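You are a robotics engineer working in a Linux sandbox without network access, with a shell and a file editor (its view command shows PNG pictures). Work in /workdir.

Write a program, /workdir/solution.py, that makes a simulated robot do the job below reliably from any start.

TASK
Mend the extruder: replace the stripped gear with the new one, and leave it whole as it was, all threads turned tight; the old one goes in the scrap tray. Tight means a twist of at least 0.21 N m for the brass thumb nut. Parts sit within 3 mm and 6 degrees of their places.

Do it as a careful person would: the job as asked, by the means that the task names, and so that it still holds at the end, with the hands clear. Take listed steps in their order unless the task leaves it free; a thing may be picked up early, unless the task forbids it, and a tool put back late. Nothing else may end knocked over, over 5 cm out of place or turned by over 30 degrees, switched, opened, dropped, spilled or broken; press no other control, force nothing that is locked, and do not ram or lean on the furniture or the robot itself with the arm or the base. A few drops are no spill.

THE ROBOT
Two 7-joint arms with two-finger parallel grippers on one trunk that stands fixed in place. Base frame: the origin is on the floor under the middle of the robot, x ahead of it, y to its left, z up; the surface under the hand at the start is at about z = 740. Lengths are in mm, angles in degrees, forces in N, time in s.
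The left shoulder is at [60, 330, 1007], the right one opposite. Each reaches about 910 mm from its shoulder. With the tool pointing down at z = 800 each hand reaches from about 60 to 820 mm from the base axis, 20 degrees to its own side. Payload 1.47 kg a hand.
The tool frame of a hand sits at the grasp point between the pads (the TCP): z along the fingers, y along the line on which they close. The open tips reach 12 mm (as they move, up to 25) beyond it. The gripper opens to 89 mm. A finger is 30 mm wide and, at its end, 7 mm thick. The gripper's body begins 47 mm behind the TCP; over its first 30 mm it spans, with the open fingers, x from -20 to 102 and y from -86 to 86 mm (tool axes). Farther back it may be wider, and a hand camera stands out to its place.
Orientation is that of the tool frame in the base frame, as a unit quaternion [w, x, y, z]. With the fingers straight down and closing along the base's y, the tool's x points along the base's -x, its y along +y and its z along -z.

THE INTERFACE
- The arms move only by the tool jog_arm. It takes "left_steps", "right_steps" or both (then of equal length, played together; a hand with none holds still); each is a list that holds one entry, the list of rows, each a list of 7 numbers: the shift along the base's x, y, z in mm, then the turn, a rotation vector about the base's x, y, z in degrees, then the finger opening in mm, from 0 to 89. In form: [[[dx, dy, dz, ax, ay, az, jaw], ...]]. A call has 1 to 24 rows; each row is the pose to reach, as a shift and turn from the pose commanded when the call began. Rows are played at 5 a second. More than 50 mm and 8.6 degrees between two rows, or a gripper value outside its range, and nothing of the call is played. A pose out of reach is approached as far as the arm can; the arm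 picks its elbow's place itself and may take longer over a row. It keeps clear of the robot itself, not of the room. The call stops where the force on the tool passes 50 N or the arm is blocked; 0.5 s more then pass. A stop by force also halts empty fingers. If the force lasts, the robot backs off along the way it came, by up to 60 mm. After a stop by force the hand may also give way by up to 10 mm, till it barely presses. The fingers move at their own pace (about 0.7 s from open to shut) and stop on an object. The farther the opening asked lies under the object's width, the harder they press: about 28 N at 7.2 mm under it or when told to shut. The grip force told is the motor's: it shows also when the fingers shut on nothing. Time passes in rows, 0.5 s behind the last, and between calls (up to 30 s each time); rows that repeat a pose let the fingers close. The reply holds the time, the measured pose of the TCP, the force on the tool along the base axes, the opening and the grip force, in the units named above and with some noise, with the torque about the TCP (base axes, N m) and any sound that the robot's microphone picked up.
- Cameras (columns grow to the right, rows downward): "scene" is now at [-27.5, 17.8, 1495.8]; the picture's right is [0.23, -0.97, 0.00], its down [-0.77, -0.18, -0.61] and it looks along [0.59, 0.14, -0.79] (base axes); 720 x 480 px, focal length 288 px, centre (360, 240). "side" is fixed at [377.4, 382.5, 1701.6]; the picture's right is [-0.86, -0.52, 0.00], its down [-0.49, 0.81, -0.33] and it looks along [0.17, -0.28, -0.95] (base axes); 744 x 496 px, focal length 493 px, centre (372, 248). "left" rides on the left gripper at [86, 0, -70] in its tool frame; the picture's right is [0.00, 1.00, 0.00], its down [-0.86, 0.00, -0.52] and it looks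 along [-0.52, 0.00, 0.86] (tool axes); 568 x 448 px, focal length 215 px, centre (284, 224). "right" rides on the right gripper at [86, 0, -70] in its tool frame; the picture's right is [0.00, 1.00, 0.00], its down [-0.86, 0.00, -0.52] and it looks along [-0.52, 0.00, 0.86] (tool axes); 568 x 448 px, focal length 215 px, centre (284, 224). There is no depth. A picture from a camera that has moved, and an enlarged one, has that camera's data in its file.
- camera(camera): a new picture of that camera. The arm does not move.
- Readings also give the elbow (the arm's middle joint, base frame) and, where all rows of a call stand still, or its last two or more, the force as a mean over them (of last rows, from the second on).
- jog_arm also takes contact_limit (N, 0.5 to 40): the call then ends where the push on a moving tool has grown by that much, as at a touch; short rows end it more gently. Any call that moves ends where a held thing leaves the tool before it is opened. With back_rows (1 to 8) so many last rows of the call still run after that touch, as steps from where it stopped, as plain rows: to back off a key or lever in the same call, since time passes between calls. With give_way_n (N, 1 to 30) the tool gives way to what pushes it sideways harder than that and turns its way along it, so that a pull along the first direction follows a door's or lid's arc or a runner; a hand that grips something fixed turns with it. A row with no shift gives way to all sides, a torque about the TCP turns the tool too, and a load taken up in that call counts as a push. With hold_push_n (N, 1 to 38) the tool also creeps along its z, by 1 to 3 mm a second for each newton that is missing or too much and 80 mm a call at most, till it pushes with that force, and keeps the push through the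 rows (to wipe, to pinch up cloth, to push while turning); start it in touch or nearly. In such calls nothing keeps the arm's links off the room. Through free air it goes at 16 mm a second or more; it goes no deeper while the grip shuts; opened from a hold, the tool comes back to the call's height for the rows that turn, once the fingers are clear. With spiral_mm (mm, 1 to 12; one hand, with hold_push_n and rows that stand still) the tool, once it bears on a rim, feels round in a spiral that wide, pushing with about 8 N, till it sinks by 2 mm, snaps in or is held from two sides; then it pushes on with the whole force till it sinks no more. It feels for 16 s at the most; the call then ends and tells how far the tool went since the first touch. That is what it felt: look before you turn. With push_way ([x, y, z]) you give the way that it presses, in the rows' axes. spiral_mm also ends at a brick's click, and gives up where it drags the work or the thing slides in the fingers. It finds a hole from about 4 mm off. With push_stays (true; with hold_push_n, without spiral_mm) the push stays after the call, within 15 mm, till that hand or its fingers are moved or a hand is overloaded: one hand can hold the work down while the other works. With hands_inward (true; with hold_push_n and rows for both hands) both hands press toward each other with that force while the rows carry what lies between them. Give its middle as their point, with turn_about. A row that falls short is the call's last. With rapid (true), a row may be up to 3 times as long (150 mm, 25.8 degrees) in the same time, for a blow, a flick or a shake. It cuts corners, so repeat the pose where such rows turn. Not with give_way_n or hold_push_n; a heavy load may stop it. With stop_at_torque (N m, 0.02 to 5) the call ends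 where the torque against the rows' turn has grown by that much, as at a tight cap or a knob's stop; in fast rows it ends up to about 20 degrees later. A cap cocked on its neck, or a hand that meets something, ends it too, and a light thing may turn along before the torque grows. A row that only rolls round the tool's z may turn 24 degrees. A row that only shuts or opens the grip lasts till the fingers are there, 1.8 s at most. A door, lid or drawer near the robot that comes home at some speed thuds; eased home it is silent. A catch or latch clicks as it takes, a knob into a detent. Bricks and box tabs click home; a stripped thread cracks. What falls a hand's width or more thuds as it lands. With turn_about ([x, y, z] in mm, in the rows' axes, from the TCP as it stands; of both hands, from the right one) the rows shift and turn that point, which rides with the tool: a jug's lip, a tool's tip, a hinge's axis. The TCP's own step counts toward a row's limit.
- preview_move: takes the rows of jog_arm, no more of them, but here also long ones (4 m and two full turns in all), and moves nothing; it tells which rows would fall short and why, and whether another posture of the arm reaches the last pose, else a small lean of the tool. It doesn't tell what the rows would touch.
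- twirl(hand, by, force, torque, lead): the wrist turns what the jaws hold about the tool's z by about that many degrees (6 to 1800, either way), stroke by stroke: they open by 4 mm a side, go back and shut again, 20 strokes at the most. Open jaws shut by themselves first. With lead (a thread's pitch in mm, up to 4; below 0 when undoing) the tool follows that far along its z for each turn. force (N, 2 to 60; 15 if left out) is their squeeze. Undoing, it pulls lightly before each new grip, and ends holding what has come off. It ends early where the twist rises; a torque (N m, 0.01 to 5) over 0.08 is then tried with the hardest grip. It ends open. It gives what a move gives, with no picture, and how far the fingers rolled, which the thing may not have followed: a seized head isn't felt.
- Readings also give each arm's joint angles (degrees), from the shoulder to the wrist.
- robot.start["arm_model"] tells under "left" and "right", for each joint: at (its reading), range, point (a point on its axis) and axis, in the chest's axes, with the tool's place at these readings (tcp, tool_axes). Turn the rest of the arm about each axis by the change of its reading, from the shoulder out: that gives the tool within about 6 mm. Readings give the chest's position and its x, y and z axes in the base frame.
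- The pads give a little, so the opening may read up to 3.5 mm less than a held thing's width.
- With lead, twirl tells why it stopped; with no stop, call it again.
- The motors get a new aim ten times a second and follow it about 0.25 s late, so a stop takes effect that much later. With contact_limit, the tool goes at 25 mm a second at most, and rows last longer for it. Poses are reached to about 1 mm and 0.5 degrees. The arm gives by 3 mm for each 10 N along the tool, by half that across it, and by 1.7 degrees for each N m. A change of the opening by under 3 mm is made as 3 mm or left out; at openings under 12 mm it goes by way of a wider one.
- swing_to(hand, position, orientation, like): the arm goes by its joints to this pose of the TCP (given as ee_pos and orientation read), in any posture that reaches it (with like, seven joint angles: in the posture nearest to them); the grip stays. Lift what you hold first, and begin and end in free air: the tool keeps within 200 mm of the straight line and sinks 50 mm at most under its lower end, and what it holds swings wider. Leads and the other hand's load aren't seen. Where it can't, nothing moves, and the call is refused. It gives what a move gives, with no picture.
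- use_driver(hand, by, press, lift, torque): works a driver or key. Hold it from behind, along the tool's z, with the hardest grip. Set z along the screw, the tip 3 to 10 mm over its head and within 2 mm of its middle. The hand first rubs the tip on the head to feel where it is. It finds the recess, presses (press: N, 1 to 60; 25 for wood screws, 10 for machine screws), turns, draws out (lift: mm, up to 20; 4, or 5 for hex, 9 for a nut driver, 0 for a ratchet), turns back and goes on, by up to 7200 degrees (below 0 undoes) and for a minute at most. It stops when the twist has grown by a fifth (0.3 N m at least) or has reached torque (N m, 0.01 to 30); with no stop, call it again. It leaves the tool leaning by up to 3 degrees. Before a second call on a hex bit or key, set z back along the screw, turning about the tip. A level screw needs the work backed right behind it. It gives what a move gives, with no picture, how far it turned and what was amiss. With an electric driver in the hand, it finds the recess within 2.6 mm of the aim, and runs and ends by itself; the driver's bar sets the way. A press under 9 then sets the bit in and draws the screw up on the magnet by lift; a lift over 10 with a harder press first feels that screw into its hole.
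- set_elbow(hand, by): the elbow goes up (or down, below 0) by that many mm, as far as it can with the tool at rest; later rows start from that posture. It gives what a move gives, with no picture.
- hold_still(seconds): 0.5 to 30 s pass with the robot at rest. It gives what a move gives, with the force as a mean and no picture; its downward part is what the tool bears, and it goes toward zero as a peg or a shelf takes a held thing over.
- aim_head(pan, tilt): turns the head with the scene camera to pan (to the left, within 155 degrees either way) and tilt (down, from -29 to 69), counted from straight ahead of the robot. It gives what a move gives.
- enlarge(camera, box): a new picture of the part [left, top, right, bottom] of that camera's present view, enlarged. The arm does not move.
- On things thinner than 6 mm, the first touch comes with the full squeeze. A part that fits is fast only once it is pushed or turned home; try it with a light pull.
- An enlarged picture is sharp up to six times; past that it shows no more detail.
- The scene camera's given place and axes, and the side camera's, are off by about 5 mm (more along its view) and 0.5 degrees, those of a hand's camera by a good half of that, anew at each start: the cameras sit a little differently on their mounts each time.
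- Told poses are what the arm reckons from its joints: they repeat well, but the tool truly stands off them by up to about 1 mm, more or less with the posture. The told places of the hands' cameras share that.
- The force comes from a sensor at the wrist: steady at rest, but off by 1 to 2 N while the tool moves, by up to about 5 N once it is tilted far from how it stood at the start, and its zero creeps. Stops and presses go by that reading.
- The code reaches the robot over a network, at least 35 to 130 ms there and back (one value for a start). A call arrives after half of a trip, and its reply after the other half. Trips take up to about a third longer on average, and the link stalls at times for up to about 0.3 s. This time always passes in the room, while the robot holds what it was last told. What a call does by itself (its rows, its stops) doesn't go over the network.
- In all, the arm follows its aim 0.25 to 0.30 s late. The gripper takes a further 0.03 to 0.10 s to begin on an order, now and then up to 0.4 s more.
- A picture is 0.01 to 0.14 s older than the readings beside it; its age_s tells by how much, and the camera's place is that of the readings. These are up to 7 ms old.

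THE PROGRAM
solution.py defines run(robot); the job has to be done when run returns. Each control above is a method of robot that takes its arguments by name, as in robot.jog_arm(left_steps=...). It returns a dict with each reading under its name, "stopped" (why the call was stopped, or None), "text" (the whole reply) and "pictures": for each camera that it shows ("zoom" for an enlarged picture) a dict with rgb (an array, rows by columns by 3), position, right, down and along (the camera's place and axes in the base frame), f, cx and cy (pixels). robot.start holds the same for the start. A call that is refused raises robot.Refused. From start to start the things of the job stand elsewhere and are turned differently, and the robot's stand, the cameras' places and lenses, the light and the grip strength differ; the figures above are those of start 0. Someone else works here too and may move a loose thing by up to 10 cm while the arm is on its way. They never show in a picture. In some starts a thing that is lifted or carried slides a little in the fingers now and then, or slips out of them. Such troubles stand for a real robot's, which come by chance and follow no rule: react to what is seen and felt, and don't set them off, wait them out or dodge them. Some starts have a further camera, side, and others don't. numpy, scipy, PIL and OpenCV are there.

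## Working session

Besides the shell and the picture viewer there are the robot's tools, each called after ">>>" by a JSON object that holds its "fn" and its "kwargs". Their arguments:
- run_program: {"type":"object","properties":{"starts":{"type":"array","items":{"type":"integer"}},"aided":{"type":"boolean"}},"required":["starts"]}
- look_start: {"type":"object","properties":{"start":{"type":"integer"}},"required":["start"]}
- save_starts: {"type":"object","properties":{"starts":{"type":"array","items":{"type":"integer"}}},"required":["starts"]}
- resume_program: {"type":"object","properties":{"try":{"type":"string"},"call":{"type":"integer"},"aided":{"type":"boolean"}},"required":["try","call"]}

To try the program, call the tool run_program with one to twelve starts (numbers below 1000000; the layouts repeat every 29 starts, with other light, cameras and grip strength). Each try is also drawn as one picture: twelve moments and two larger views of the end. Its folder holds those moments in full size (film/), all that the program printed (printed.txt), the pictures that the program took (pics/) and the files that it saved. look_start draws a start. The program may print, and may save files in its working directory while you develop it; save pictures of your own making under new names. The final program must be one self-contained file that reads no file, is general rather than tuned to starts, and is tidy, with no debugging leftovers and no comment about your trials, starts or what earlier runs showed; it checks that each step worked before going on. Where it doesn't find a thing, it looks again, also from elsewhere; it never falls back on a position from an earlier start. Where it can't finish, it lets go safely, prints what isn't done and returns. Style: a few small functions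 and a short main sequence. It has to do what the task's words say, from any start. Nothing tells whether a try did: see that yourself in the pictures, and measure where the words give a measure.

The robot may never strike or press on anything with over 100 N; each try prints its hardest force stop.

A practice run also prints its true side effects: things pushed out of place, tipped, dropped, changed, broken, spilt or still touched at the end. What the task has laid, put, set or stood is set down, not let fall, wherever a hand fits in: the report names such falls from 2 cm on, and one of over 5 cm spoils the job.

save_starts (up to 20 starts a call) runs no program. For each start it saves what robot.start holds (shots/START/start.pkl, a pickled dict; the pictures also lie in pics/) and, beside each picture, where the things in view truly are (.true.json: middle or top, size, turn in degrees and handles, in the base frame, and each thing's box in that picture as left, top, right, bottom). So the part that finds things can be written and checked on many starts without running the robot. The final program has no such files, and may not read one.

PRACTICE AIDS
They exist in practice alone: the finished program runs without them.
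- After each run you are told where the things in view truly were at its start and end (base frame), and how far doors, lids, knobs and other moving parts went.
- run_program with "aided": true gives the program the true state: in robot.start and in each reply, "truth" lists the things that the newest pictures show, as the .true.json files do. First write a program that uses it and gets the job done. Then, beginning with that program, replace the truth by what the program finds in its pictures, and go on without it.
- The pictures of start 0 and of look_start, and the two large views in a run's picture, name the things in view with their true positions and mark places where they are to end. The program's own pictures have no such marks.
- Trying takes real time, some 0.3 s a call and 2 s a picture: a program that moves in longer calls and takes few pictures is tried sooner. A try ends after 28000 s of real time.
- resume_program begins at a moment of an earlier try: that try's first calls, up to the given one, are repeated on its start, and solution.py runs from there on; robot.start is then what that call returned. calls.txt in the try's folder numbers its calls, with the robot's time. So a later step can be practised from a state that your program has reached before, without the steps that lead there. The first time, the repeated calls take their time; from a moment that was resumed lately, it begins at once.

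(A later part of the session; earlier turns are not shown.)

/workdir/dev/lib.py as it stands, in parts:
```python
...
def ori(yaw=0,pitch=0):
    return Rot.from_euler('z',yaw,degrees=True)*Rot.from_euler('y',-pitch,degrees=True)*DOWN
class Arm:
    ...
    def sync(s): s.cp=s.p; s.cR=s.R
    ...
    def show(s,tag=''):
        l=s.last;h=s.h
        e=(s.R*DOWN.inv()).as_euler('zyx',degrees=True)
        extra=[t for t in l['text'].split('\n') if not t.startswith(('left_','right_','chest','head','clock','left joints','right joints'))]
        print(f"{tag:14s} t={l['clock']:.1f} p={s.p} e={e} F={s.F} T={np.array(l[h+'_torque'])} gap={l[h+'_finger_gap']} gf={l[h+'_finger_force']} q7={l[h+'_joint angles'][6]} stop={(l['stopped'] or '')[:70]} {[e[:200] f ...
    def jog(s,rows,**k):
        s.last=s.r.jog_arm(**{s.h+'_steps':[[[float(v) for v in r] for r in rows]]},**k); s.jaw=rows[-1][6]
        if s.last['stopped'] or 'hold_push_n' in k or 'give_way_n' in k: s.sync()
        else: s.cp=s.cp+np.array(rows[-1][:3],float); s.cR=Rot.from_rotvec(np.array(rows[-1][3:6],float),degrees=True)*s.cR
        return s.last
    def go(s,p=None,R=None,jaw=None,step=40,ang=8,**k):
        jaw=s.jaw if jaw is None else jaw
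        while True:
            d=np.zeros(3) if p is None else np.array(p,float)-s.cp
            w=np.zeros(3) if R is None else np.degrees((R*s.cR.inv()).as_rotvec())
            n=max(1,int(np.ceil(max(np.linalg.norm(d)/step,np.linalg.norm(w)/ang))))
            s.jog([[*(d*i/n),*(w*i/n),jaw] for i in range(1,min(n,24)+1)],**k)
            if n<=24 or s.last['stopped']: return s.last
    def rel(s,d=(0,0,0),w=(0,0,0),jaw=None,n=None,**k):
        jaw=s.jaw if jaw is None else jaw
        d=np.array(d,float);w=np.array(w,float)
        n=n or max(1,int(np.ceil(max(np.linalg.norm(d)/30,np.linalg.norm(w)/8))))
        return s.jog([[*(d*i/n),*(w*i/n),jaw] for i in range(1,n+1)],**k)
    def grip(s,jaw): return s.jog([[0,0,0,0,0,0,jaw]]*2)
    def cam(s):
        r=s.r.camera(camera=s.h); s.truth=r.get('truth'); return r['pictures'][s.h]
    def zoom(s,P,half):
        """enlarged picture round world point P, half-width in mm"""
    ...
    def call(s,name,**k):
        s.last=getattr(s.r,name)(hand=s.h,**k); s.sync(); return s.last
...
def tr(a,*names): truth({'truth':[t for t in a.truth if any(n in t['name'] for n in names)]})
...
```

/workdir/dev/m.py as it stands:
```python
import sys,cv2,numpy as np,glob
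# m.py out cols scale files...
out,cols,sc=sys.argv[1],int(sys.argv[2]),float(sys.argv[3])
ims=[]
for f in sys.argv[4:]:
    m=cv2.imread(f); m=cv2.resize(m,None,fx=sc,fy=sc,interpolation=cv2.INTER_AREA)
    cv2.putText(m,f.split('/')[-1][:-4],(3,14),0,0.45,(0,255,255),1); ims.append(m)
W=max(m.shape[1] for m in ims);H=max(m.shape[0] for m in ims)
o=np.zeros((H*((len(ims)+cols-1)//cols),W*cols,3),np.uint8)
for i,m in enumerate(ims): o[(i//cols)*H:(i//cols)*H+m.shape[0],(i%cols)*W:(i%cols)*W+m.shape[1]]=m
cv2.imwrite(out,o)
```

```bash
cd /workdir; head -22 runs/009_start0/printed.txt | cut -c1-210; P=runs/009_start0/pics; ls $P/*.png | xargs -n1 basename | tr '\n' ' '; tail -3 runs/009_start0/calls.txt; python3 dev/m.py mine/z1.png 5 0.66 $(ls $P/*.png | grep -v 000_ | tail -20)
```

```text
down           t=236.5 p=[420.7 -19.8 766.5] e=[ 0.34 -0.23  0.  ] F=[0.4 0.3 0. ] T=[-0.04  0.05 -0.01] gap=28.1 gf=27.7 q7=-121.1 stop=stopped in row 12 (right hand): the force on the tool changed by as mu []
     T brass thumb nut [533.0, 163.0, 855.0] [28.0, 28.0, 15.0] -90.0 0 [848.0, 863.0]
     T brass thumb nut [420.0, -19.0, 747.0] [28.0, 28.0, 15.0] -90.0 0 [740.0, 755.0]
at             t=242.5 p=[532.5 162.6 874.3] e=[-0.23  0.11 -0.11] F=[ 0.1  0.  -0.5] T=[ 0.    0.   -0.01] gap=41.6 gf=0.2 q7=-121.7 stop= []
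twirl          t=310.3 p=[533.5 162.7 876. ] e=[40.13 -0.33 -0.24] F=[ 0.1 -0.1 -0.4] T=[ 0.03  0.   -0.02] gap=41.6 gf=0.0 q7=-161.4 stop= ['fingers rolled: -761.0', 'strokes: 6']
twirl          t=385.6 p=[533.5 162.6 878.8] e=[40.35 -0.43  0.16] F=[ 0.3  0.2 -0.4] T=[-0.02  0.03 -0.01] gap=41.6 gf=0.1 q7=-161.8 stop= ['fingers rolled: -900.0', 'strokes: 6']
twirl          t=455.3 p=[533.5 162.1 880.4] e=[-117.89   -0.65    0.26] F=[ 0.4  0.  -0.7] T=[-0.01  0.04 -0.01] gap=41.6 gf=0.0 q7=-12.2 stop= ['fingers rolled: -622.0', 'strokes: 6']
twirl          t=514.7 p=[532.7 161.3 887.6] e=[31.33 -0.35  0.45] F=[ 0.4  0.1 -0.6] T=[-0.01  0.06 -0.01] gap=28.1 gf=27.8 q7=-153.3 stop=it has come off its thread and is still held ['fingers rolled: -691.0'
down           t=523.3 p=[420.   39.9 768.1] e=[0.23 0.   0.23] F=[ 0.3  0.5 -0.3] T=[-0.01  0.03 -0.01] gap=28.1 gf=27.8 q7=-117.4 stop=stopped in row 9 (right hand): the force on the tool changed by as muc []
     T brass thumb nut [421.0, 40.0, 747.0] [28.0, 28.0, 15.0] 148.0 0 [740.0, 755.0]
     T brass thumb nut [420.0, -19.0, 747.0] [28.0, 28.0, 15.0] -90.0 0 [740.0, 755.0]
over bridge    t=530.9 p=[532.4  90.2 904.4] e=[-90.32   0.32   0.  ] F=[ 0.   0.2 -0.7] T=[-0.03 -0.01 -0.01] gap=50.0 gf=0.1 q7=-41.9 stop= []
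grip           t=533.3 p=[532.8  90.2 862. ] e=[-90.16   0.32   0.  ] F=[ 1.2  0.  -0.5] T=[ 0.    0.01 -0.02] gap=30.0 gf=25.8 q7=-41.4 stop= []
lift           t=534.5 p=[532.9  90.3 867.4] e=[-90.16   0.32   0.  ] F=[ 0.6  0.2 -1.1] T=[-0.02  0.   -0.01] gap=30.0 gf=25.9 q7=-41.5 stop= []
lift           t=536.3 p=[532.7  90.7 886.9] e=[-90.16   0.32   0.  ] F=[ 0.   0.2 -1.1] T=[-0.03 -0.01 -0.02] gap=30.0 gf=25.9 q7=-41.7 stop= []
     T gear bridge [532.0, 90.0, 869.0] [172.0, 30.0, 8.0] -90.0 0 [865.0, 873.0]
down           t=542.8 p=[350.   90.1 765.3] e=[-90.32   0.32   0.  ] F=[ 0.1  0.3 -0.4] T=[-0.06  0.02 -0.01] gap=30.0 gf=26.3 q7=-23.8 stop=stopped in row 11 (right hand): the force on the tool changed by as 
     T gear bridge [349.0, 90.0, 744.0] [172.0, 30.0, 8.0] -91.0 0 [740.0, 748.0]
grip           t=551.2 p=[532.7  96.  858.1] e=[ 0.    0.23 -0.  ] F=[-0.2 -1.3 -0.3] T=[-0.03  0.02 -0.02] gap=14.9 gf=25.6 q7=-125.6 stop= []
lift           t=552.4 p=[532.7  95.8 862.8] e=[ 0.    0.23 -0.  ] F=[ 0.  -0.7 -0.7] T=[ 0.   -0.01 -0.01] gap=14.9 gf=26.3 q7=-125.7 stop= []
lift           t=554.2 p=[532.8  96.1 883. ] e=[ 0.    0.23 -0.  ] F=[ 0.4  0.2 -0.6] T=[-0.03  0.06 -0.01] gap=14.9 gf=25.5 q7=-126.1 stop= []
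     T idler bushing [533.0, 97.0, 861.0] [15.0, 15.0, 8.0] -89.0 0 [857.0, 865.0]
050_zoom.png 057_zoom.png 078_zoom.png 081_right.png 082_zoom.png 084_right.png 087_right.png 090_right.png 098_zoom.png 101_right.png 102_zoom.png 105_zoom.png 108_zoom.png 115_zoom.png 118_zoom.png 121_zoom.png 124_zoom.png 132_zoom.png 135_zoom.png 138_zoom.png 141_zoom.png 148_zoom.png 151_right.png 152_zoom.png 129 599.8 s jog_arm
130 599.9 s camera
131 599.9 s enlarge
```

View /workdir/mine/z1.png

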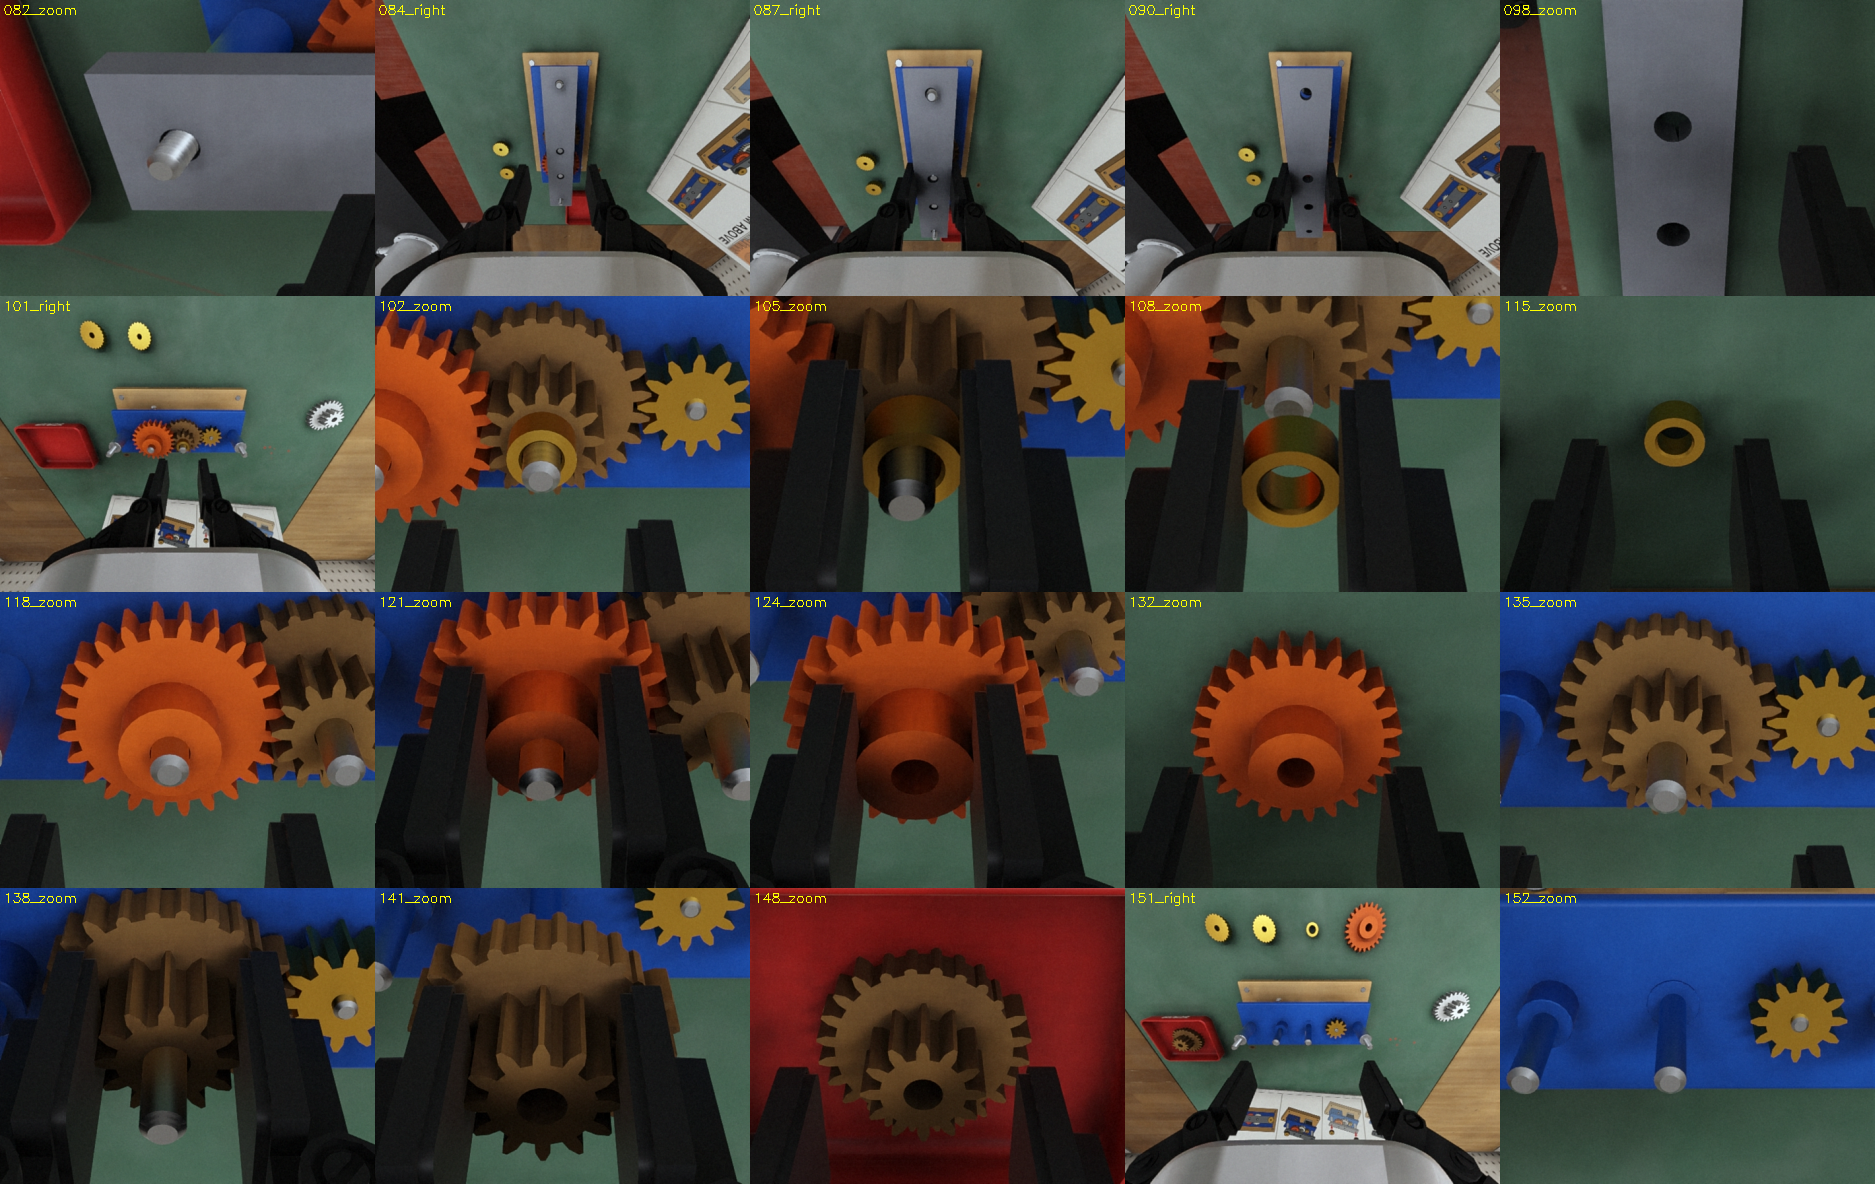

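```bash
cd /workdir; cat >> dev/lib.py <<'E'
def fine(a,p,tol=0.3):
    p=np.array(p,float); a.go(p)
    for k in range(6):
        if np.linalg.norm((a.p-p)[:2])<tol: break
        a.jog([[0,0,1.5,0,0,0,a.jaw],[0,0,1.5,0,0,0,a.jaw],[0,0,0,0,0,0,a.jaw]])
def pick(a,xy,z,open_,shut,yaw=0,top=905):
    a.go([*xy,top],ori(yaw),jaw=open_); a.go([*xy,z+30]); a.zoom([*xy,755],40); a.go([*xy,z]); a.grip(shut); a.show('grip'); a.go([*xy,top]); a.zoom(a.p-[0,0,20],30)
E
cat > dev/e6.py <<'E'
def run(robot):
    a=Arm(robot,'right')
    a.go([533,96,905],ori(0))
    pick(a,[526,336],778,40,15,yaw=-25); tr(a,'new')
    a.go([533,96,905],ori(-15+7.5)); a.zoom([533,96,860],40); tr(a,'new')
    fine(a,[532.6,96,888]); a.show('hover')
    a.rel([0,0,-48],n=24,contact_limit=4); a.show('insert'); a.zoom([533,110,820],40); tr(a,'new')
    a.rel([0,0,0],[0,0,-15],n=10,hold_push_n=4); a.show('turn'); a.zoom([533,110,820],40); tr(a,'new')
    a.rel([0,0,-15],n=15,contact_limit=4); a.show('insert'); a.zoom([533,110,820],40); tr(a,'new')
    a.rel([0,0,0],[0,0,7.5],n=5); a.show('turn'); a.zoom([533,110,820],40); tr(a,'new')
    a.grip(38); a.go([533,96,905],ori(0)); a.zoom([533,110,820],40); tr(a,'new')
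    pick(a,[420,170],778.5,34,10); tr(a,'drive')
    a.go([533,59.5,905],ori(7.5)); fine(a,[532.6,59.2,888]); a.show('hover')
    a.rel([0,0,-36],n=24,contact_limit=4); a.show('insert'); a.zoom([533,75,830],40); tr(a,'drive','new')
    a.rel([0,0,0],[0,0,-7.5],n=10,hold_push_n=4); a.show('turn'); a.zoom([533,75,830],40); tr(a,'drive','new')
    a.rel([0,0,-15],n=15,contact_limit=4); a.show('insert'); a.zoom([533,75,830],40); tr(a,'drive','new')
    a.grip(33); a.go([533,59.5,905],ori(0)); a.zoom([533,75,830],40); tr(a,'drive','new')
E
cat dev/lib.py dev/e6.py > solution.py
```

```text
(no output)
```

>>> {"fn": "resume_program", "kwargs": {"try": "009_start0", "call": 129, "aided": true}}

```text
start 0: the program ran to its end; ended at 660 s after 52 calls; force stops 1, the hardest at 80 N; side effects: none; picture: runs/010_start0/film.png
truly, at the start (base frame, mm): new gear middle [526.0, 336.0, 753.0], turned -160.0 degrees; large drive gear middle [533.0, 60.0, 828.0], turned -90.0 degrees; gear bridge middle [533.0, 90.0, 844.0], turned -90.0 degrees; brass thumb nut middle [533.0, 163.0, 855.0], turned -90.0 degrees; brass thumb nut middle [533.0, 17.0, 855.0], turned -90.0 degrees; stripped gear middle [533.0, 96.0, 818.0], turned -90.0 degrees; scrap tray top [588.0, -135.0, 744.0], turned -90.0 degrees; scrap tray middle [588.0, -135.0, 751.0], turned -90.0 degrees
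truly, at the end (base frame, mm): new gear middle [526.0, 336.0, 753.0], turned -160.0 degrees; idler bushing middle [420.0, 101.0, 744.0], turned -90.0 degrees; large drive gear middle [533.0, 60.0, 828.0], turned -90.0 degrees; gear bridge middle [349.0, 90.0, 744.0], turned -91.0 degrees; brass thumb nut middle [421.0, 40.0, 747.0], turned 148.0 degrees; brass thumb nut middle [420.0, -19.0, 747.0], turned -90.0 degrees; stripped gear middle [589.0, -134.0, 757.0], turned -90.0 degrees; scrap tray top [588.0, -135.0, 744.0], turned -90.0 degrees; scrap tray middle [588.0, -135.0, 751.0], turned -90.0 degrees; extruder leaflet middle [852.0, 117.0, 873.0], turned -96.0 degrees
 0 [740.0, 766.0]
insert         t=628.1 p=[535.3  96.8 830.9] e=[-23.53  -2.57   0.52] F=[-0.2 -0.5  0.5] T=[-0.05  0.05 -0.01] gap=14.9 gf=0.4 q7=-106.8 stop=stopped in row 4 (right hand): the force on the tool changed by as muc ['stops so far: 2, the hardest at 80 N']
     T new gear [526.0, 336.0, 753.0] [51.0, 51.0, 26.0] -160.0 0 [740.0, 766.0]
turn           t=629.7 p=[535.   97.5 830.9] e=[-16.43  -2.56   0.9 ] F=[ 0.4 -0.1 -0.4] T=[ 0.02  0.04 -0.01] gap=14.3 gf=0.1 q7=-113.5 stop= ['stops so far: 2, the hardest at 80 N']
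     T new gear [526.0, 336.0, 753.0] [51.0, 51.0, 26.0] -160.0 0 [740.0, 766.0]
     T new gear [526.0, 336.0, 753.0] [51.0, 51.0, 26.0] -160.0 0 [740.0, 766.0]
grip           t=637.2 p=[419.5 170.  777.9] e=[-0.46  0.34  0.35] F=[ 0.5  0.3 -0.1] T=[-0.03  0.04 -0.02] gap=21.9 gf=28.0 q7=-114.5 stop= ['stops so far: 2, the hardest at 80 N']
     T large drive gear [420.0, 171.0, 878.0] [51.0, 51.0, 22.0] -90.0 0 [866.0, 889.0]
hover          t=649.3 p=[532.2  59.8 887.1] e=[7.   0.13 0.22] F=[ 0.3  0.  -0.9] T=[ 0.01  0.04 -0.02] gap=21.9 gf=27.9 q7=-139.7 stop= ['stops so far: 2, the hardest at 80 N']
insert         t=653.9 p=[532.5  59.1 862. ] e=[7.   0.13 0.22] F=[ 0.  -1.3 -1. ] T=[-0.02 -0.01 -0.01] gap=21.9 gf=28.1 q7=-139.2 stop=stopped in row 20 (right hand): the force on the tool changed by as mu ['stops so far: 2, the hardest at 80 N']
     T new gear [526.0, 336.0, 753.0] [51.0, 51.0, 26.0] -160.0 0 [740.0, 766.0]
     T large drive gear [533.0, 60.0, 835.0] [51.0, 51.0, 22.0] -83.0 0 [824.0, 846.0]
turn           t=656.5 p=[532.2  59.5 855.2] e=[-0.34 -0.23  0.34] F=[ 1.1 -2.3  3.6] T=[0.   0.04 0.  ] gap=21.9 gf=27.9 q7=-132.1 stop= ['stops so far: 2, the hardest at 80 N']
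     T new gear [526.0, 336.0, 753.0] [51.0, 51.0, 26.0] -160.0 0 [740.0, 766.0]
     T large drive gear [533.0, 60.0, 828.0] [51.0, 51.0, 22.0] -90.0 0 [817.0, 839.0]
insert         t=657.7 p=[532.2  59.5 855.1] e=[-0.34 -0.    0.23] F=[ 0.8 -1.2 -0.3] T=[ 0.01  0.02 -0.01] gap=21.9 gf=27.9 q7=-132.1 stop=stopped in row 3 (right hand): the force on the tool changed by as muc ['stops so far: 2, the hardest at 80 N']
     T new gear [526.0, 336.0, 753.0] [51.0, 51.0, 26.0] -160.0 0 [740.0, 766.0]
     T large drive gear [533.0, 60.0, 828.0] [51.0, 51.0, 22.0] -90.0 0 [817.0, 839.0]
     T new gear [526.0, 336.0, 753.0] [51.0, 51.0, 26.0] -160.0 0 [740.0, 766.0]
     T large drive gear [533.0, 60.0, 828.0] [51.0, 51.0, 22.0] -90.0 0 [817.0, 839.0]
```

```bash
cd /workdir; head -8 runs/010_start0/printed.txt | cut -c1-330; P=runs/010_start0/pics; python3 dev/m.py mine/z1.png 4 0.6 $(ls $P/*.png | grep -v 000_ | head -4)
```

```text
grip           t=606.1 p=[531.7 208.9 821.2] e=[-11.49  -2.36  -0.58] F=[-0.1  0.2 -0.7] T=[-0.01 -0.03 -0.02] gap=14.9 gf=0.0 q7=-112.2 stop= ['stops so far: 1']
     T new gear [526.0, 336.0, 753.0] [51.0, 51.0, 26.0] -160.0 0 [740.0, 766.0]
     T new gear [526.0, 336.0, 753.0] [51.0, 51.0, 26.0] -160.0 0 [740.0, 766.0]
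hover          t=618.7 p=[534.3  96.9 887.2] e=[-8.92 -2.29  1.32] F=[ 0.4  0.1 -0.4] T=[-0.01  0.04 -0.01] gap=14.3 gf=0.0 q7=-121.9 stop= ['stops so far: 2, the hardest at 80 N']
insert         t=624.1 p=[534.2  97.2 839.4] e=[-8.92 -2.29  1.32] F=[ 0.2  0.2 -0.6] T=[-0.03  0.01 -0.01] gap=14.3 gf=0.1 q7=-120.9 stop= ['stops so far: 2, the hardest at 80 N']
     T new gear [526.0, 336.0, 753.0] [51.0, 51.0, 26.0] -160.0 0 [740.0, 766.0]
turn           t=626.7 p=[535.4  96.8 831. ] e=[-23.66  -2.82   0.58] F=[ 0.3 -1.   3.5] T=[-0.06  0.06  0.  ] gap=14.9 gf=0.5 q7=-106.7 stop= ['stops so far: 2, the hardest at 80 N']
     T new gear [526.0, 336.0, 753.0] [51.0, 51.0, 26.0] -160.0 0 [740.0, 766.0]
```

View /workdir/mine/z1.png

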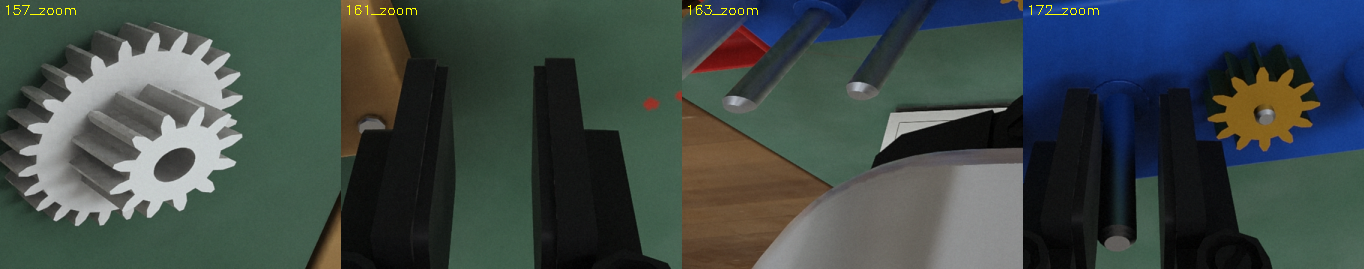

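```bash
cd /workdir; cat > dev/e6.py <<'E'
def run(robot):
    r=Arm(robot,'right')
    r.go([400,-300,1000],ori(0))
    a=Arm(robot,'left'); a.last=r.last; a.sync()
    pick(a,[526,336],778,40,15,yaw=5); tr(a,'new')
    a.go([533,96,905],ori(15+7.5)); a.zoom([533,96,860],40); tr(a,'new')
    fine(a,[533,96,888]); a.show('hover')
    a.rel([0,0,-48],n=24,contact_limit=4); a.show('insert'); a.zoom([533,110,820],40); tr(a,'new')
    a.rel([0,0,0],[0,0,-15],n=10,hold_push_n=4); a.show('turn'); a.zoom([533,110,820],40); tr(a,'new')
    a.rel([0,0,-15],n=15,contact_limit=4); a.show('insert'); a.zoom([533,110,820],40); tr(a,'new')
    a.rel([0,0,0],[0,0,7.5],n=5); a.show('turn'); a.zoom([533,110,820],40); tr(a,'new')
    a.grip(38); a.go([533,96,905],ori(0)); a.zoom([533,110,820],40); tr(a,'new')
    pick(a,[420,170],778.5,34,10); tr(a,'drive')
    a.go([533,59.5,905],ori(7.5)); fine(a,[533,59.5,888]); a.show('hover')
    a.rel([0,0,-36],n=24,contact_limit=4); a.show('insert'); a.zoom([533,75,830],40); tr(a,'drive','new')
    a.rel([0,0,0],[0,0,-7.5],n=10,hold_push_n=4); a.show('turn'); a.zoom([533,75,830],40); tr(a,'drive','new')
    a.rel([0,0,-15],n=15,contact_limit=4); a.show('insert'); a.zoom([533,75,830],40); tr(a,'drive','new')
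    a.grip(33); a.go([533,59.5,905],ori(0)); a.zoom([533,75,830],40); tr(a,'drive','new')
E
cat dev/lib.py dev/e6.py > solution.py; sed -i 's/\[:70\]/[:22]/' dev/lib.py solution.py
```

```text
(no output)
```

>>> {"fn": "resume_program", "kwargs": {"try": "009_start0", "call": 129, "aided": true}}

```text
start 0: the program ran to its end; ended at 659 s after 52 calls; force stops 0; side effects: none; picture: runs/011_start0/film.png
truly, at the start (base frame, mm): new gear middle [526.0, 336.0, 753.0], turned -160.0 degrees; large drive gear middle [533.0, 60.0, 828.0], turned -90.0 degrees; gear bridge middle [533.0, 90.0, 844.0], turned -90.0 degrees; brass thumb nut middle [533.0, 163.0, 855.0], turned -90.0 degrees; brass thumb nut middle [533.0, 17.0, 855.0], turned -90.0 degrees; stripped gear middle [533.0, 96.0, 818.0], turned -90.0 degrees; scrap tray top [588.0, -135.0, 744.0], turned -90.0 degrees; scrap tray middle [588.0, -135.0, 751.0], turned -90.0 degrees
truly, at the end (base frame, mm): new gear middle [533.0, 96.0, 818.0], turned -150.0 degrees; idler bushing middle [420.0, 101.0, 744.0], turned -90.0 degrees; large drive gear middle [533.0, 60.0, 828.0], turned -90.0 degrees; gear bridge middle [349.0, 90.0, 744.0], turned -91.0 degrees; brass thumb nut middle [421.0, 40.0, 747.0], turned 148.0 degrees; brass thumb nut middle [420.0, -19.0, 747.0], turned -90.0 degrees; stripped gear middle [589.0, -134.0, 757.0], turned -90.0 degrees; scrap tray top [588.0, -135.0, 744.0], turned -90.0 degrees; scrap tray middle [588.0, -135.0, 751.0], turned -90.0 degrees; extruder leaflet middle [852.0, 117.0, 873.0], turned -96.0 degrees
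2.   95.6 858.7] e=[22.26  0.09 -0.13] F=[ 0.6 -3.3 -1.2] T=[0.   0.04 0.  ] gap=26.7 gf=27.8 q7=-105.7 stop=stopped in row 17 (lef []
     T new gear [533.0, 96.0, 833.0] [51.0, 51.0, 26.0] -142.0 0 [820.0, 847.0]
turn           t=627.3 p=[532.7  95.7 848.6] e=[ 8.26  0.08 -0.47] F=[-1.3 -3.4  1.2] T=[0.02 0.08 0.35] gap=27.3 gf=27.5 q7=-117.6 stop= []
     T new gear [533.0, 96.0, 823.0] [51.0, 51.0, 26.0] -153.0 0 [810.0, 836.0]
insert         t=628.6 p=[532.5  95.8 848.5] e=[ 8.26 -0.03 -0.46] F=[ 0.6 -3.4 -0.5] T=[-0.05  0.02  0.28] gap=27.3 gf=28.2 q7=-117.5 stop=stopped in row 3 (left []
     T new gear [533.0, 96.0, 823.0] [51.0, 51.0, 26.0] -153.0 0 [810.0, 836.0]
turn           t=630.2 p=[533.1  95.9 848. ] e=[14.36 -0.06 -0.45] F=[ 1.5 -3.8 -0.3] T=[-0.05 -0.01 -0.18] gap=27.3 gf=27.9 q7=-111.7 stop= []
     T new gear [533.0, 96.0, 823.0] [51.0, 51.0, 26.0] -147.0 0 [810.0, 836.0]
     T new gear [533.0, 96.0, 818.0] [51.0, 51.0, 26.0] -150.0 0 [805.0, 831.0]
grip           t=637.4 p=[419.4 171.4 777.6] e=[-0.92 -0.    0.46] F=[ 0.1 -0.3  0. ] T=[0.05 0.03 0.01] gap=21.9 gf=27.8 q7=-122.8 stop= []
     T large drive gear [420.0, 172.0, 877.0] [51.0, 51.0, 22.0] -90.0 0 [866.0, 888.0]
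hover          t=649.5 p=[532.7  61.1 887.9] e=[ 6.65 -0.08  0.58] F=[ 0.7 -0.5 -0.5] T=[0.09 0.09 0.01] gap=21.9 gf=28.0 q7=-119.5 stop= []
insert         t=651.4 p=[532.4  59.6 882.1] e=[ 6.42 -0.1   0.24] F=[ 0.5 -2.8 -0.7] T=[-0.03  0.1   0.  ] gap=21.9 gf=27.9 q7=-119.2 stop=stopped in row 7 (left []
     T new gear [533.0, 96.0, 818.0] [51.0, 51.0, 26.0] -150.0 0 [805.0, 831.0]
     T large drive gear [533.0, 60.0, 856.0] [51.0, 51.0, 22.0] -82.0 0 [844.0, 867.0]
turn           t=654.0 p=[532.9  59.5 869. ] e=[-0.69  0.23  0.35] F=[-1.  -3.1  0.4] T=[-0.03  0.06  0.  ] gap=21.9 gf=27.7 q7=-124.8 stop= []
     T new gear [533.0, 96.0, 818.0] [51.0, 51.0, 26.0] -150.0 0 [805.0, 831.0]
     T large drive gear [533.0, 60.0, 843.0] [51.0, 51.0, 22.0] -90.0 0 [831.0, 854.0]
insert         t=655.7 p=[532.6  59.8 864.7] e=[-0.69 -0.    0.11] F=[ 2.  -4.  -1.6] T=[-0.04  0.03  0.01] gap=21.9 gf=28.1 q7=-124.6 stop=stopped in row 5 (left []
     T new gear [533.0, 96.0, 818.0] [51.0, 51.0, 26.0] -150.0 0 [805.0, 831.0]
     T large drive gear [533.0, 60.0, 838.0] [51.0, 51.0, 22.0] -90.0 0 [827.0, 850.0]
     T new gear [533.0, 96.0, 818.0] [51.0, 51.0, 26.0] -150.0 0 [805.0, 831.0]
     T large drive gear [533.0, 60.0, 828.0] [51.0, 51.0, 22.0] -90.0 0 [817.0, 839.0]
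```

```bash
cd /workdir; head -6 runs/011_start0/printed.txt | cut -c1-230; tail -2 runs/011_start0/calls.txt; P=runs/011_start0/pics; python3 dev/m.py mine/z1.png 5 0.6 $(ls $P/*.png | grep -v 000_ | head -15)
```

```text
grip           t=609.4 p=[525.7 336.7 778.5] e=[ 4.93 -0.1   0.23] F=[ 0.2 -0.3  0. ] T=[0.06 0.05 0.01] gap=26.7 gf=28.2 q7=-139.8 stop= []
     T new gear [527.0, 337.0, 880.0] [51.0, 51.0, 26.0] -160.0 0 [867.0, 893.0]
     T new gear [534.0, 99.0, 880.0] [51.0, 51.0, 26.0] -142.0 0 [867.0, 893.0]
hover          t=620.8 p=[532.4  96.8 888.4] e=[22.26  0.   -0.  ] F=[ 0.4 -0.3 -0.5] T=[0.06 0.07 0.01] gap=26.7 gf=27.6 q7=-107.1 stop= []
insert         t=624.7 p=[532.   95.6 858.7] e=[22.26  0.09 -0.13] F=[ 0.6 -3.3 -1.2] T=[0.   0.04 0.  ] gap=26.7 gf=27.8 q7=-105.7 stop=stopped in row 17 (lef []
     T new gear [533.0, 96.0, 833.0] [51.0, 51.0, 26.0] -142.0 0 [820.0, 847.0]
180 658.7 s jog_arm
181 658.8 s enlarge
```

View /workdir/mine/z1.png

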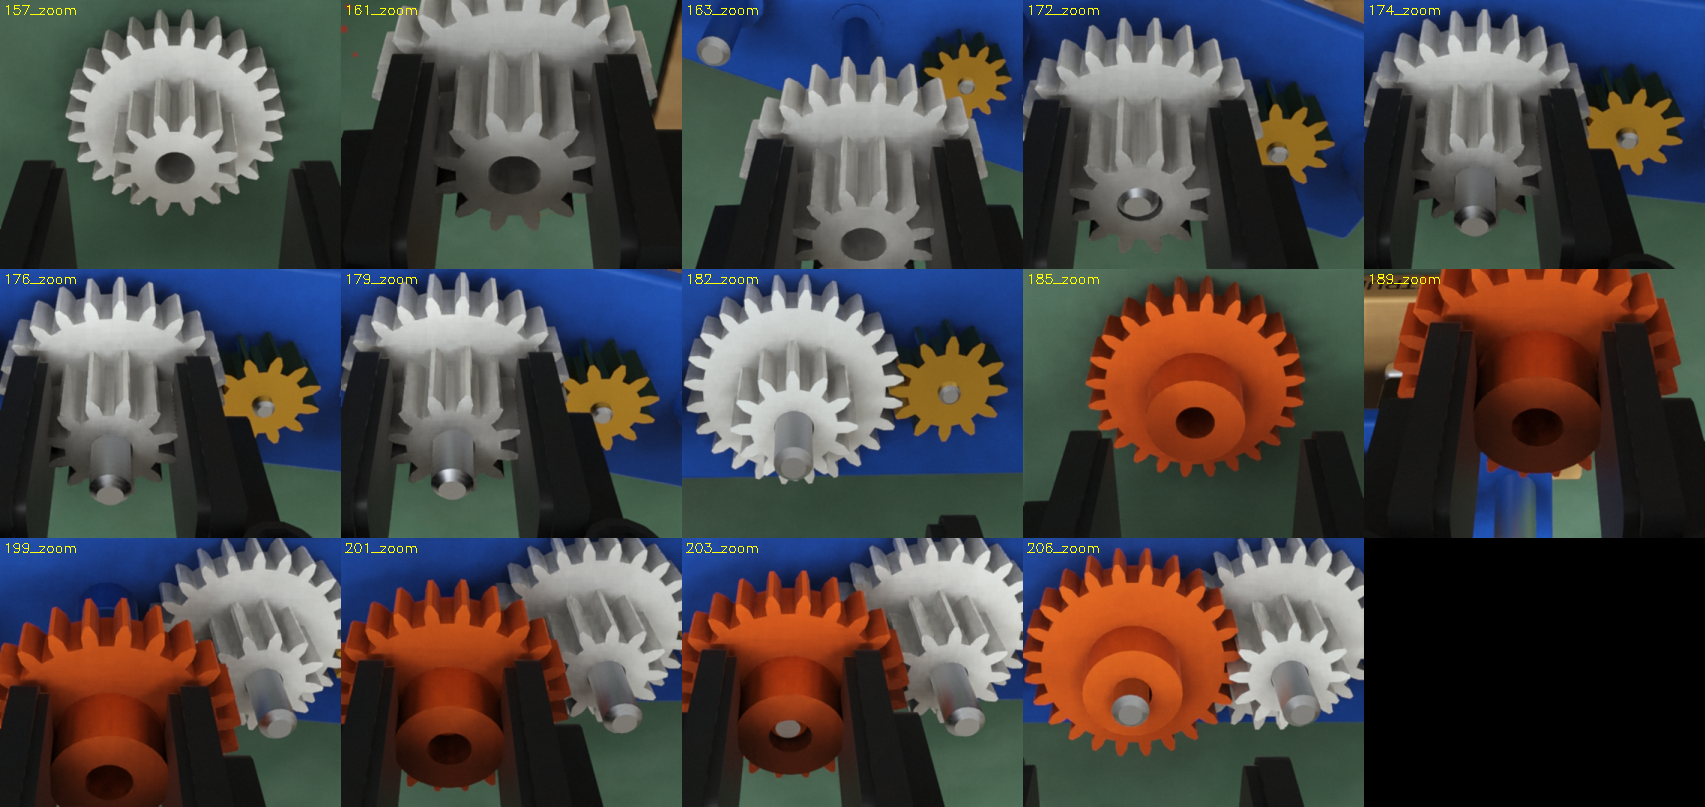

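```bash
cd /workdir; python3 - <<'E'
s=open('dev/lib.py').read()
i=s.index('def fine'); j=s.index('def pick')
s=s[:i]+'''def fine(a,p,R=None):
    p=np.array(p,float)
    for k,dz in enumerate((6,4,2,0)):
        a.go(p+[0,0,dz],R); g=1/(k+1)
        a.cp=a.cp+g*(a.p-a.cp); a.cR=Rot.from_rotvec(g*(a.R*a.cR.inv()).as_rotvec())*a.cR
'''+s[j:]
open('dev/lib.py','w').write(s)
E
cat > dev/e7.py <<'E'
def run(robot):
    a=Arm(robot,'left')
    pick(a,[420,100.5],766.5,26,5); tr(a,'bush')
    a.go([533,96,905],ori(0)); fine(a,[532.7,95.5,876],ori(0)); a.show('hover'); a.zoom([533,96,845],25)
    a.rel([0,0,-22],n=22,contact_limit=5); a.show('insert'); a.zoom([533,96,835],25); tr(a,'bush')
    a.grip(26); a.go([533,96,905],ori(0)); a.zoom([533,96,835],25); tr(a,'bush')
    pick(a,[349,90],766,50,20,yaw=89); tr(a,'bridge'); a.cam()
    a.go([533,90,905],ori(90)); fine(a,[532.7,89.5,885],ori(90)); a.show('hover'); a.cam(); a.zoom([533,17,860],25); tr(a,'bridge')
    a.rel([0,0,-24],n=24,contact_limit=6); a.show('insert'); a.cam(); tr(a,'bridge')
    a.grip(50); a.go([533,90,905]); a.cam(); tr(a,'bridge')
    pick(a,[420.5,40],767,42,20,yaw=0); tr(a,'nut')
    a.go([533,163,905],ori(0)); fine(a,[532.7,162.5,890],ori(0)); a.show('hover'); a.zoom([533,163,865],25); tr(a,'nut')
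    a.rel([0,0,-16],n=16,contact_limit=4); a.show('touch'); a.zoom([533,163,865],25); tr(a,'nut')
    a.rel([0,0,0],[0,0,0],n=3,hold_push_n=5); a.show('push')
    a.call('twirl',by=360,force=20,lead=1.0,torque=0.3); a.show('twirl'); a.zoom([533,163,865],25); tr(a,'nut')
    for k in range(5):
        a.call('twirl',by=1800,force=20,lead=1.0,torque=0.3); a.show('twirl'); a.zoom([533,163,865],25); tr(a,'nut')
        if a.last['stopped']: print(a.last['stopped']); break
E
cat dev/lib.py dev/e7.py > solution.py
```

```text
(no output)
```

>>> {"fn": "resume_program", "kwargs": {"try": "011_start0", "call": 180, "aided": true}}

```text
start 0: the program ran to its end; ended at 881 s after 60 calls; force stops 0; side effects: none; picture: runs/012_start0/film.png
truly, at the start (base frame, mm): new gear middle [526.0, 336.0, 753.0], turned -160.0 degrees; large drive gear middle [533.0, 60.0, 828.0], turned -90.0 degrees; gear bridge middle [533.0, 90.0, 844.0], turned -90.0 degrees; brass thumb nut middle [533.0, 163.0, 855.0], turned -90.0 degrees; brass thumb nut middle [533.0, 17.0, 855.0], turned -90.0 degrees; stripped gear middle [533.0, 96.0, 818.0], turned -90.0 degrees; scrap tray top [588.0, -135.0, 744.0], turned -90.0 degrees; scrap tray middle [588.0, -135.0, 751.0], turned -90.0 degrees
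truly, at the end (base frame, mm): new gear middle [533.0, 96.0, 818.0], turned -150.0 degrees; idler bushing middle [533.0, 96.0, 835.0], turned -89.0 degrees; large drive gear middle [533.0, 60.0, 828.0], turned -90.0 degrees; gear bridge middle [533.0, 89.0, 844.0], turned -90.0 degrees; brass thumb nut middle [533.0, 163.0, 855.0], turned 65.0 degrees; brass thumb nut middle [420.0, -19.0, 747.0], turned -90.0 degrees; stripped gear middle [589.0, -134.0, 757.0], turned -90.0 degrees; scrap tray top [588.0, -135.0, 744.0], turned -90.0 degrees; extruder leaflet middle [852.0, 117.0, 873.0], turned -96.0 degrees; scrap tray middle [588.0, -135.0, 751.0], turned -90.0 degrees
3.6 stop=stopped in row 24 (lef []
     T gear bridge [533.0, 89.0, 844.0] [172.0, 30.0, 8.0] -90.0 0 [840.0, 848.0]
     T gear bridge [533.0, 89.0, 844.0] [172.0, 30.0, 8.0] -90.0 0 [840.0, 848.0]
grip           t=705.7 p=[420.2  40.  766.7] e=[0.34 0.11 0.11] F=[ 0.5 -0.4 -0.2] T=[ 0.07  0.08 -0.01] gap=28.1 gf=27.2 q7=-160.5 stop= []
     T brass thumb nut [421.0, 40.0, 886.0] [28.0, 28.0, 15.0] 148.0 0 [878.0, 894.0]
     T brass thumb nut [420.0, -19.0, 747.0] [28.0, 28.0, 15.0] -90.0 0 [740.0, 755.0]
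hover          t=712.1 p=[533.  162.3 890.2] e=[-0.23 -0.    0.11] F=[ 0.7 -0.4 -0.5] T=[0.07 0.1  0.01] gap=28.1 gf=27.5 q7=-173.0 stop= []
     T brass thumb nut [533.0, 163.0, 871.0] [28.0, 28.0, 15.0] 147.0 0 [863.0, 879.0]
     T brass thumb nut [420.0, -19.0, 747.0] [28.0, 28.0, 15.0] -90.0 0 [740.0, 755.0]
touch          t=714.9 p=[532.7 162.6 880.4] e=[-0.23  0.11  0.11] F=[-0.1 -0.2  0. ] T=[0.06 0.12 0.  ] gap=28.1 gf=27.3 q7=-173.6 stop=stopped in row 11 (lef []
     T brass thumb nut [533.0, 163.0, 861.0] [28.0, 28.0, 15.0] 147.0 0 [854.0, 869.0]
     T brass thumb nut [420.0, -19.0, 747.0] [28.0, 28.0, 15.0] -90.0 0 [740.0, 755.0]
push           t=716.1 p=[532.7 162.6 880.4] e=[-0.23  0.11  0.11] F=[-2.8  0.5  6.3] T=[0.09 0.2  0.  ] gap=28.1 gf=27.7 q7=-173.7 stop= []
twirl          t=751.8 p=[533.5 162.7 878.3] e=[179.42  -0.68  -0.58] F=[ 0.2 -0.2 -0.3] T=[0.03 0.03 0.01] gap=41.6 gf=0.0 q7=10.0 stop= ['fingers rolled: 360.0', 'strokes: 4']
     T brass thumb nut [533.0, 163.0, 861.0] [28.0, 28.0, 15.0] 147.0 0 [853.0, 868.0]
     T brass thumb nut [420.0, -19.0, 747.0] [28.0, 28.0, 15.0] -90.0 0 [740.0, 755.0]
twirl          t=814.2 p=[533.2 162.7 875.8] e=[ 9.4  -0.25 -0.21] F=[ 0.4 -0.4 -0.2] T=[0.07 0.06 0.01] gap=41.6 gf=0.1 q7=-148.5 stop= ['fingers rolled: 1070.0', 'strokes: 7']
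     T brass thumb nut [533.0, 163.0, 858.0] [28.0, 28.0, 15.0] 156.0 0 [850.0, 865.0]
     T brass thumb nut [420.0, -19.0, 747.0] [28.0, 28.0, 15.0] -90.0 0 [740.0, 755.0]
twirl          t=880.6 p=[533.  162.7 873.8] e=[139.03  -0.67  -0.5 ] F=[ 0.3 -0.5 -0.3] T=[0.08 0.05 0.  ] gap=42.1 gf=0.0 q7=-20.1 stop=the twist at the wrist ['fingers rolled: 808.0', 'strokes: 7', 'stopped: the twist at the wrist rose to the torque asked for']
     T brass thumb nut [533.0, 163.0, 855.0] [28.0, 28.0, 15.0] 65.0 0 [848.0, 863.0]
     T brass thumb nut [420.0, -19.0, 747.0] [28.0, 28.0, 15.0] -90.0 0 [740.0, 755.0]
the twist at the wrist rose to the torque asked for
```

```bash
cd /workdir; grep -v "420.0, -19" runs/012_start0/printed.txt | head -22 | cut -c1-200; P=runs/012_start0/pics; python3 dev/m.py mine/z1.png 6 0.55 $(ls $P/*.png | grep -v 000_ | head -18)
```

```text
grip           t=663.1 p=[420.3 100.9 766.5] e=[-0.11 -0.    0.23] F=[ 0.4 -0.2  0. ] T=[0.02 0.07 0.01] gap=14.9 gf=27.6 q7=-114.9 stop= []
     T idler bushing [421.0, 100.0, 882.0] [15.0, 15.0, 8.0] -90.0 0 [878.0, 886.0]
hover          t=670.6 p=[532.6  95.6 875.7] e=[-0.11 -0.11 -0.34] F=[ 0.3 -0.2  0. ] T=[0.03 0.05 0.  ] gap=14.9 gf=28.1 q7=-129.6 stop= []
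insert         t=675.5 p=[533.1  95.6 857.7] e=[-0.11 -0.11 -0.34] F=[ 0.2 -0.4  0.2] T=[0.1  0.05 0.01] gap=14.9 gf=28.0 q7=-128.3 stop=stopped in row 22 (lef []
     T idler bushing [533.0, 96.0, 835.0] [15.0, 15.0, 8.0] -89.0 0 [831.0, 839.0]
     T idler bushing [533.0, 96.0, 835.0] [15.0, 15.0, 8.0] -89.0 0 [831.0, 839.0]
grip           t=684.4 p=[348.6  90.3 765.5] e=[89.11  0.08  0.08] F=[ 0.2 -0.3  0.5] T=[0.05 0.06 0.  ] gap=30.0 gf=27.2 q7=-67.8 stop= []
     T gear bridge [349.0, 89.0, 883.0] [172.0, 30.0, 8.0] -91.0 0 [879.0, 887.0]
hover          t=691.4 p=[532.3  89.3 885.1] e=[90.   -0.16 -0.  ] F=[ 0.4 -0.5 -0.7] T=[0.08 0.06 0.01] gap=30.0 gf=26.8 q7=-82.6 stop= []
     T gear bridge [533.0, 89.0, 864.0] [172.0, 30.0, 8.0] -90.0 0 [859.0, 868.0]
insert         t=696.9 p=[533.   89.7 865.6] e=[90.   -0.16 -0.  ] F=[0.4 0.4 0.4] T=[0.   0.1  0.01] gap=30.0 gf=26.3 q7=-83.6 stop=stopped in row 24 (lef []
     T gear bridge [533.0, 89.0, 844.0] [172.0, 30.0, 8.0] -90.0 0 [840.0, 848.0]
     T gear bridge [533.0, 89.0, 844.0] [172.0, 30.0, 8.0] -90.0 0 [840.0, 848.0]
grip           t=705.7 p=[420.2  40.  766.7] e=[0.34 0.11 0.11] F=[ 0.5 -0.4 -0.2] T=[ 0.07  0.08 -0.01] gap=28.1 gf=27.2 q7=-160.5 stop= []
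     T brass thumb nut [421.0, 40.0, 886.0] [28.0, 28.0, 15.0] 148.0 0 [878.0, 894.0]
hover          t=712.1 p=[533.  162.3 890.2] e=[-0.23 -0.    0.11] F=[ 0.7 -0.4 -0.5] T=[0.07 0.1  0.01] gap=28.1 gf=27.5 q7=-173.0 stop= []
     T brass thumb nut [533.0, 163.0, 871.0] [28.0, 28.0, 15.0] 147.0 0 [863.0, 879.0]
touch          t=714.9 p=[532.7 162.6 880.4] e=[-0.23  0.11  0.11] F=[-0.1 -0.2  0. ] T=[0.06 0.12 0.  ] gap=28.1 gf=27.3 q7=-173.6 stop=stopped in row 11 (lef []
     T brass thumb nut [533.0, 163.0, 861.0] [28.0, 28.0, 15.0] 147.0 0 [854.0, 869.0]
push           t=716.1 p=[532.7 162.6 880.4] e=[-0.23  0.11  0.11] F=[-2.8  0.5  6.3] T=[0.09 0.2  0.  ] gap=28.1 gf=27.7 q7=-173.7 stop= []
twirl          t=751.8 p=[533.5 162.7 878.3] e=[179.42  -0.68  -0.58] F=[ 0.2 -0.2 -0.3] T=[0.03 0.03 0.01] gap=41.6 gf=0.0 q7=10.0 stop= ['fingers rolled: 360.0', 'strokes: 4']
     T brass thumb nut [533.0, 163.0, 861.0] [28.0, 28.0, 15.0] 147.0 0 [853.0, 868.0]
```

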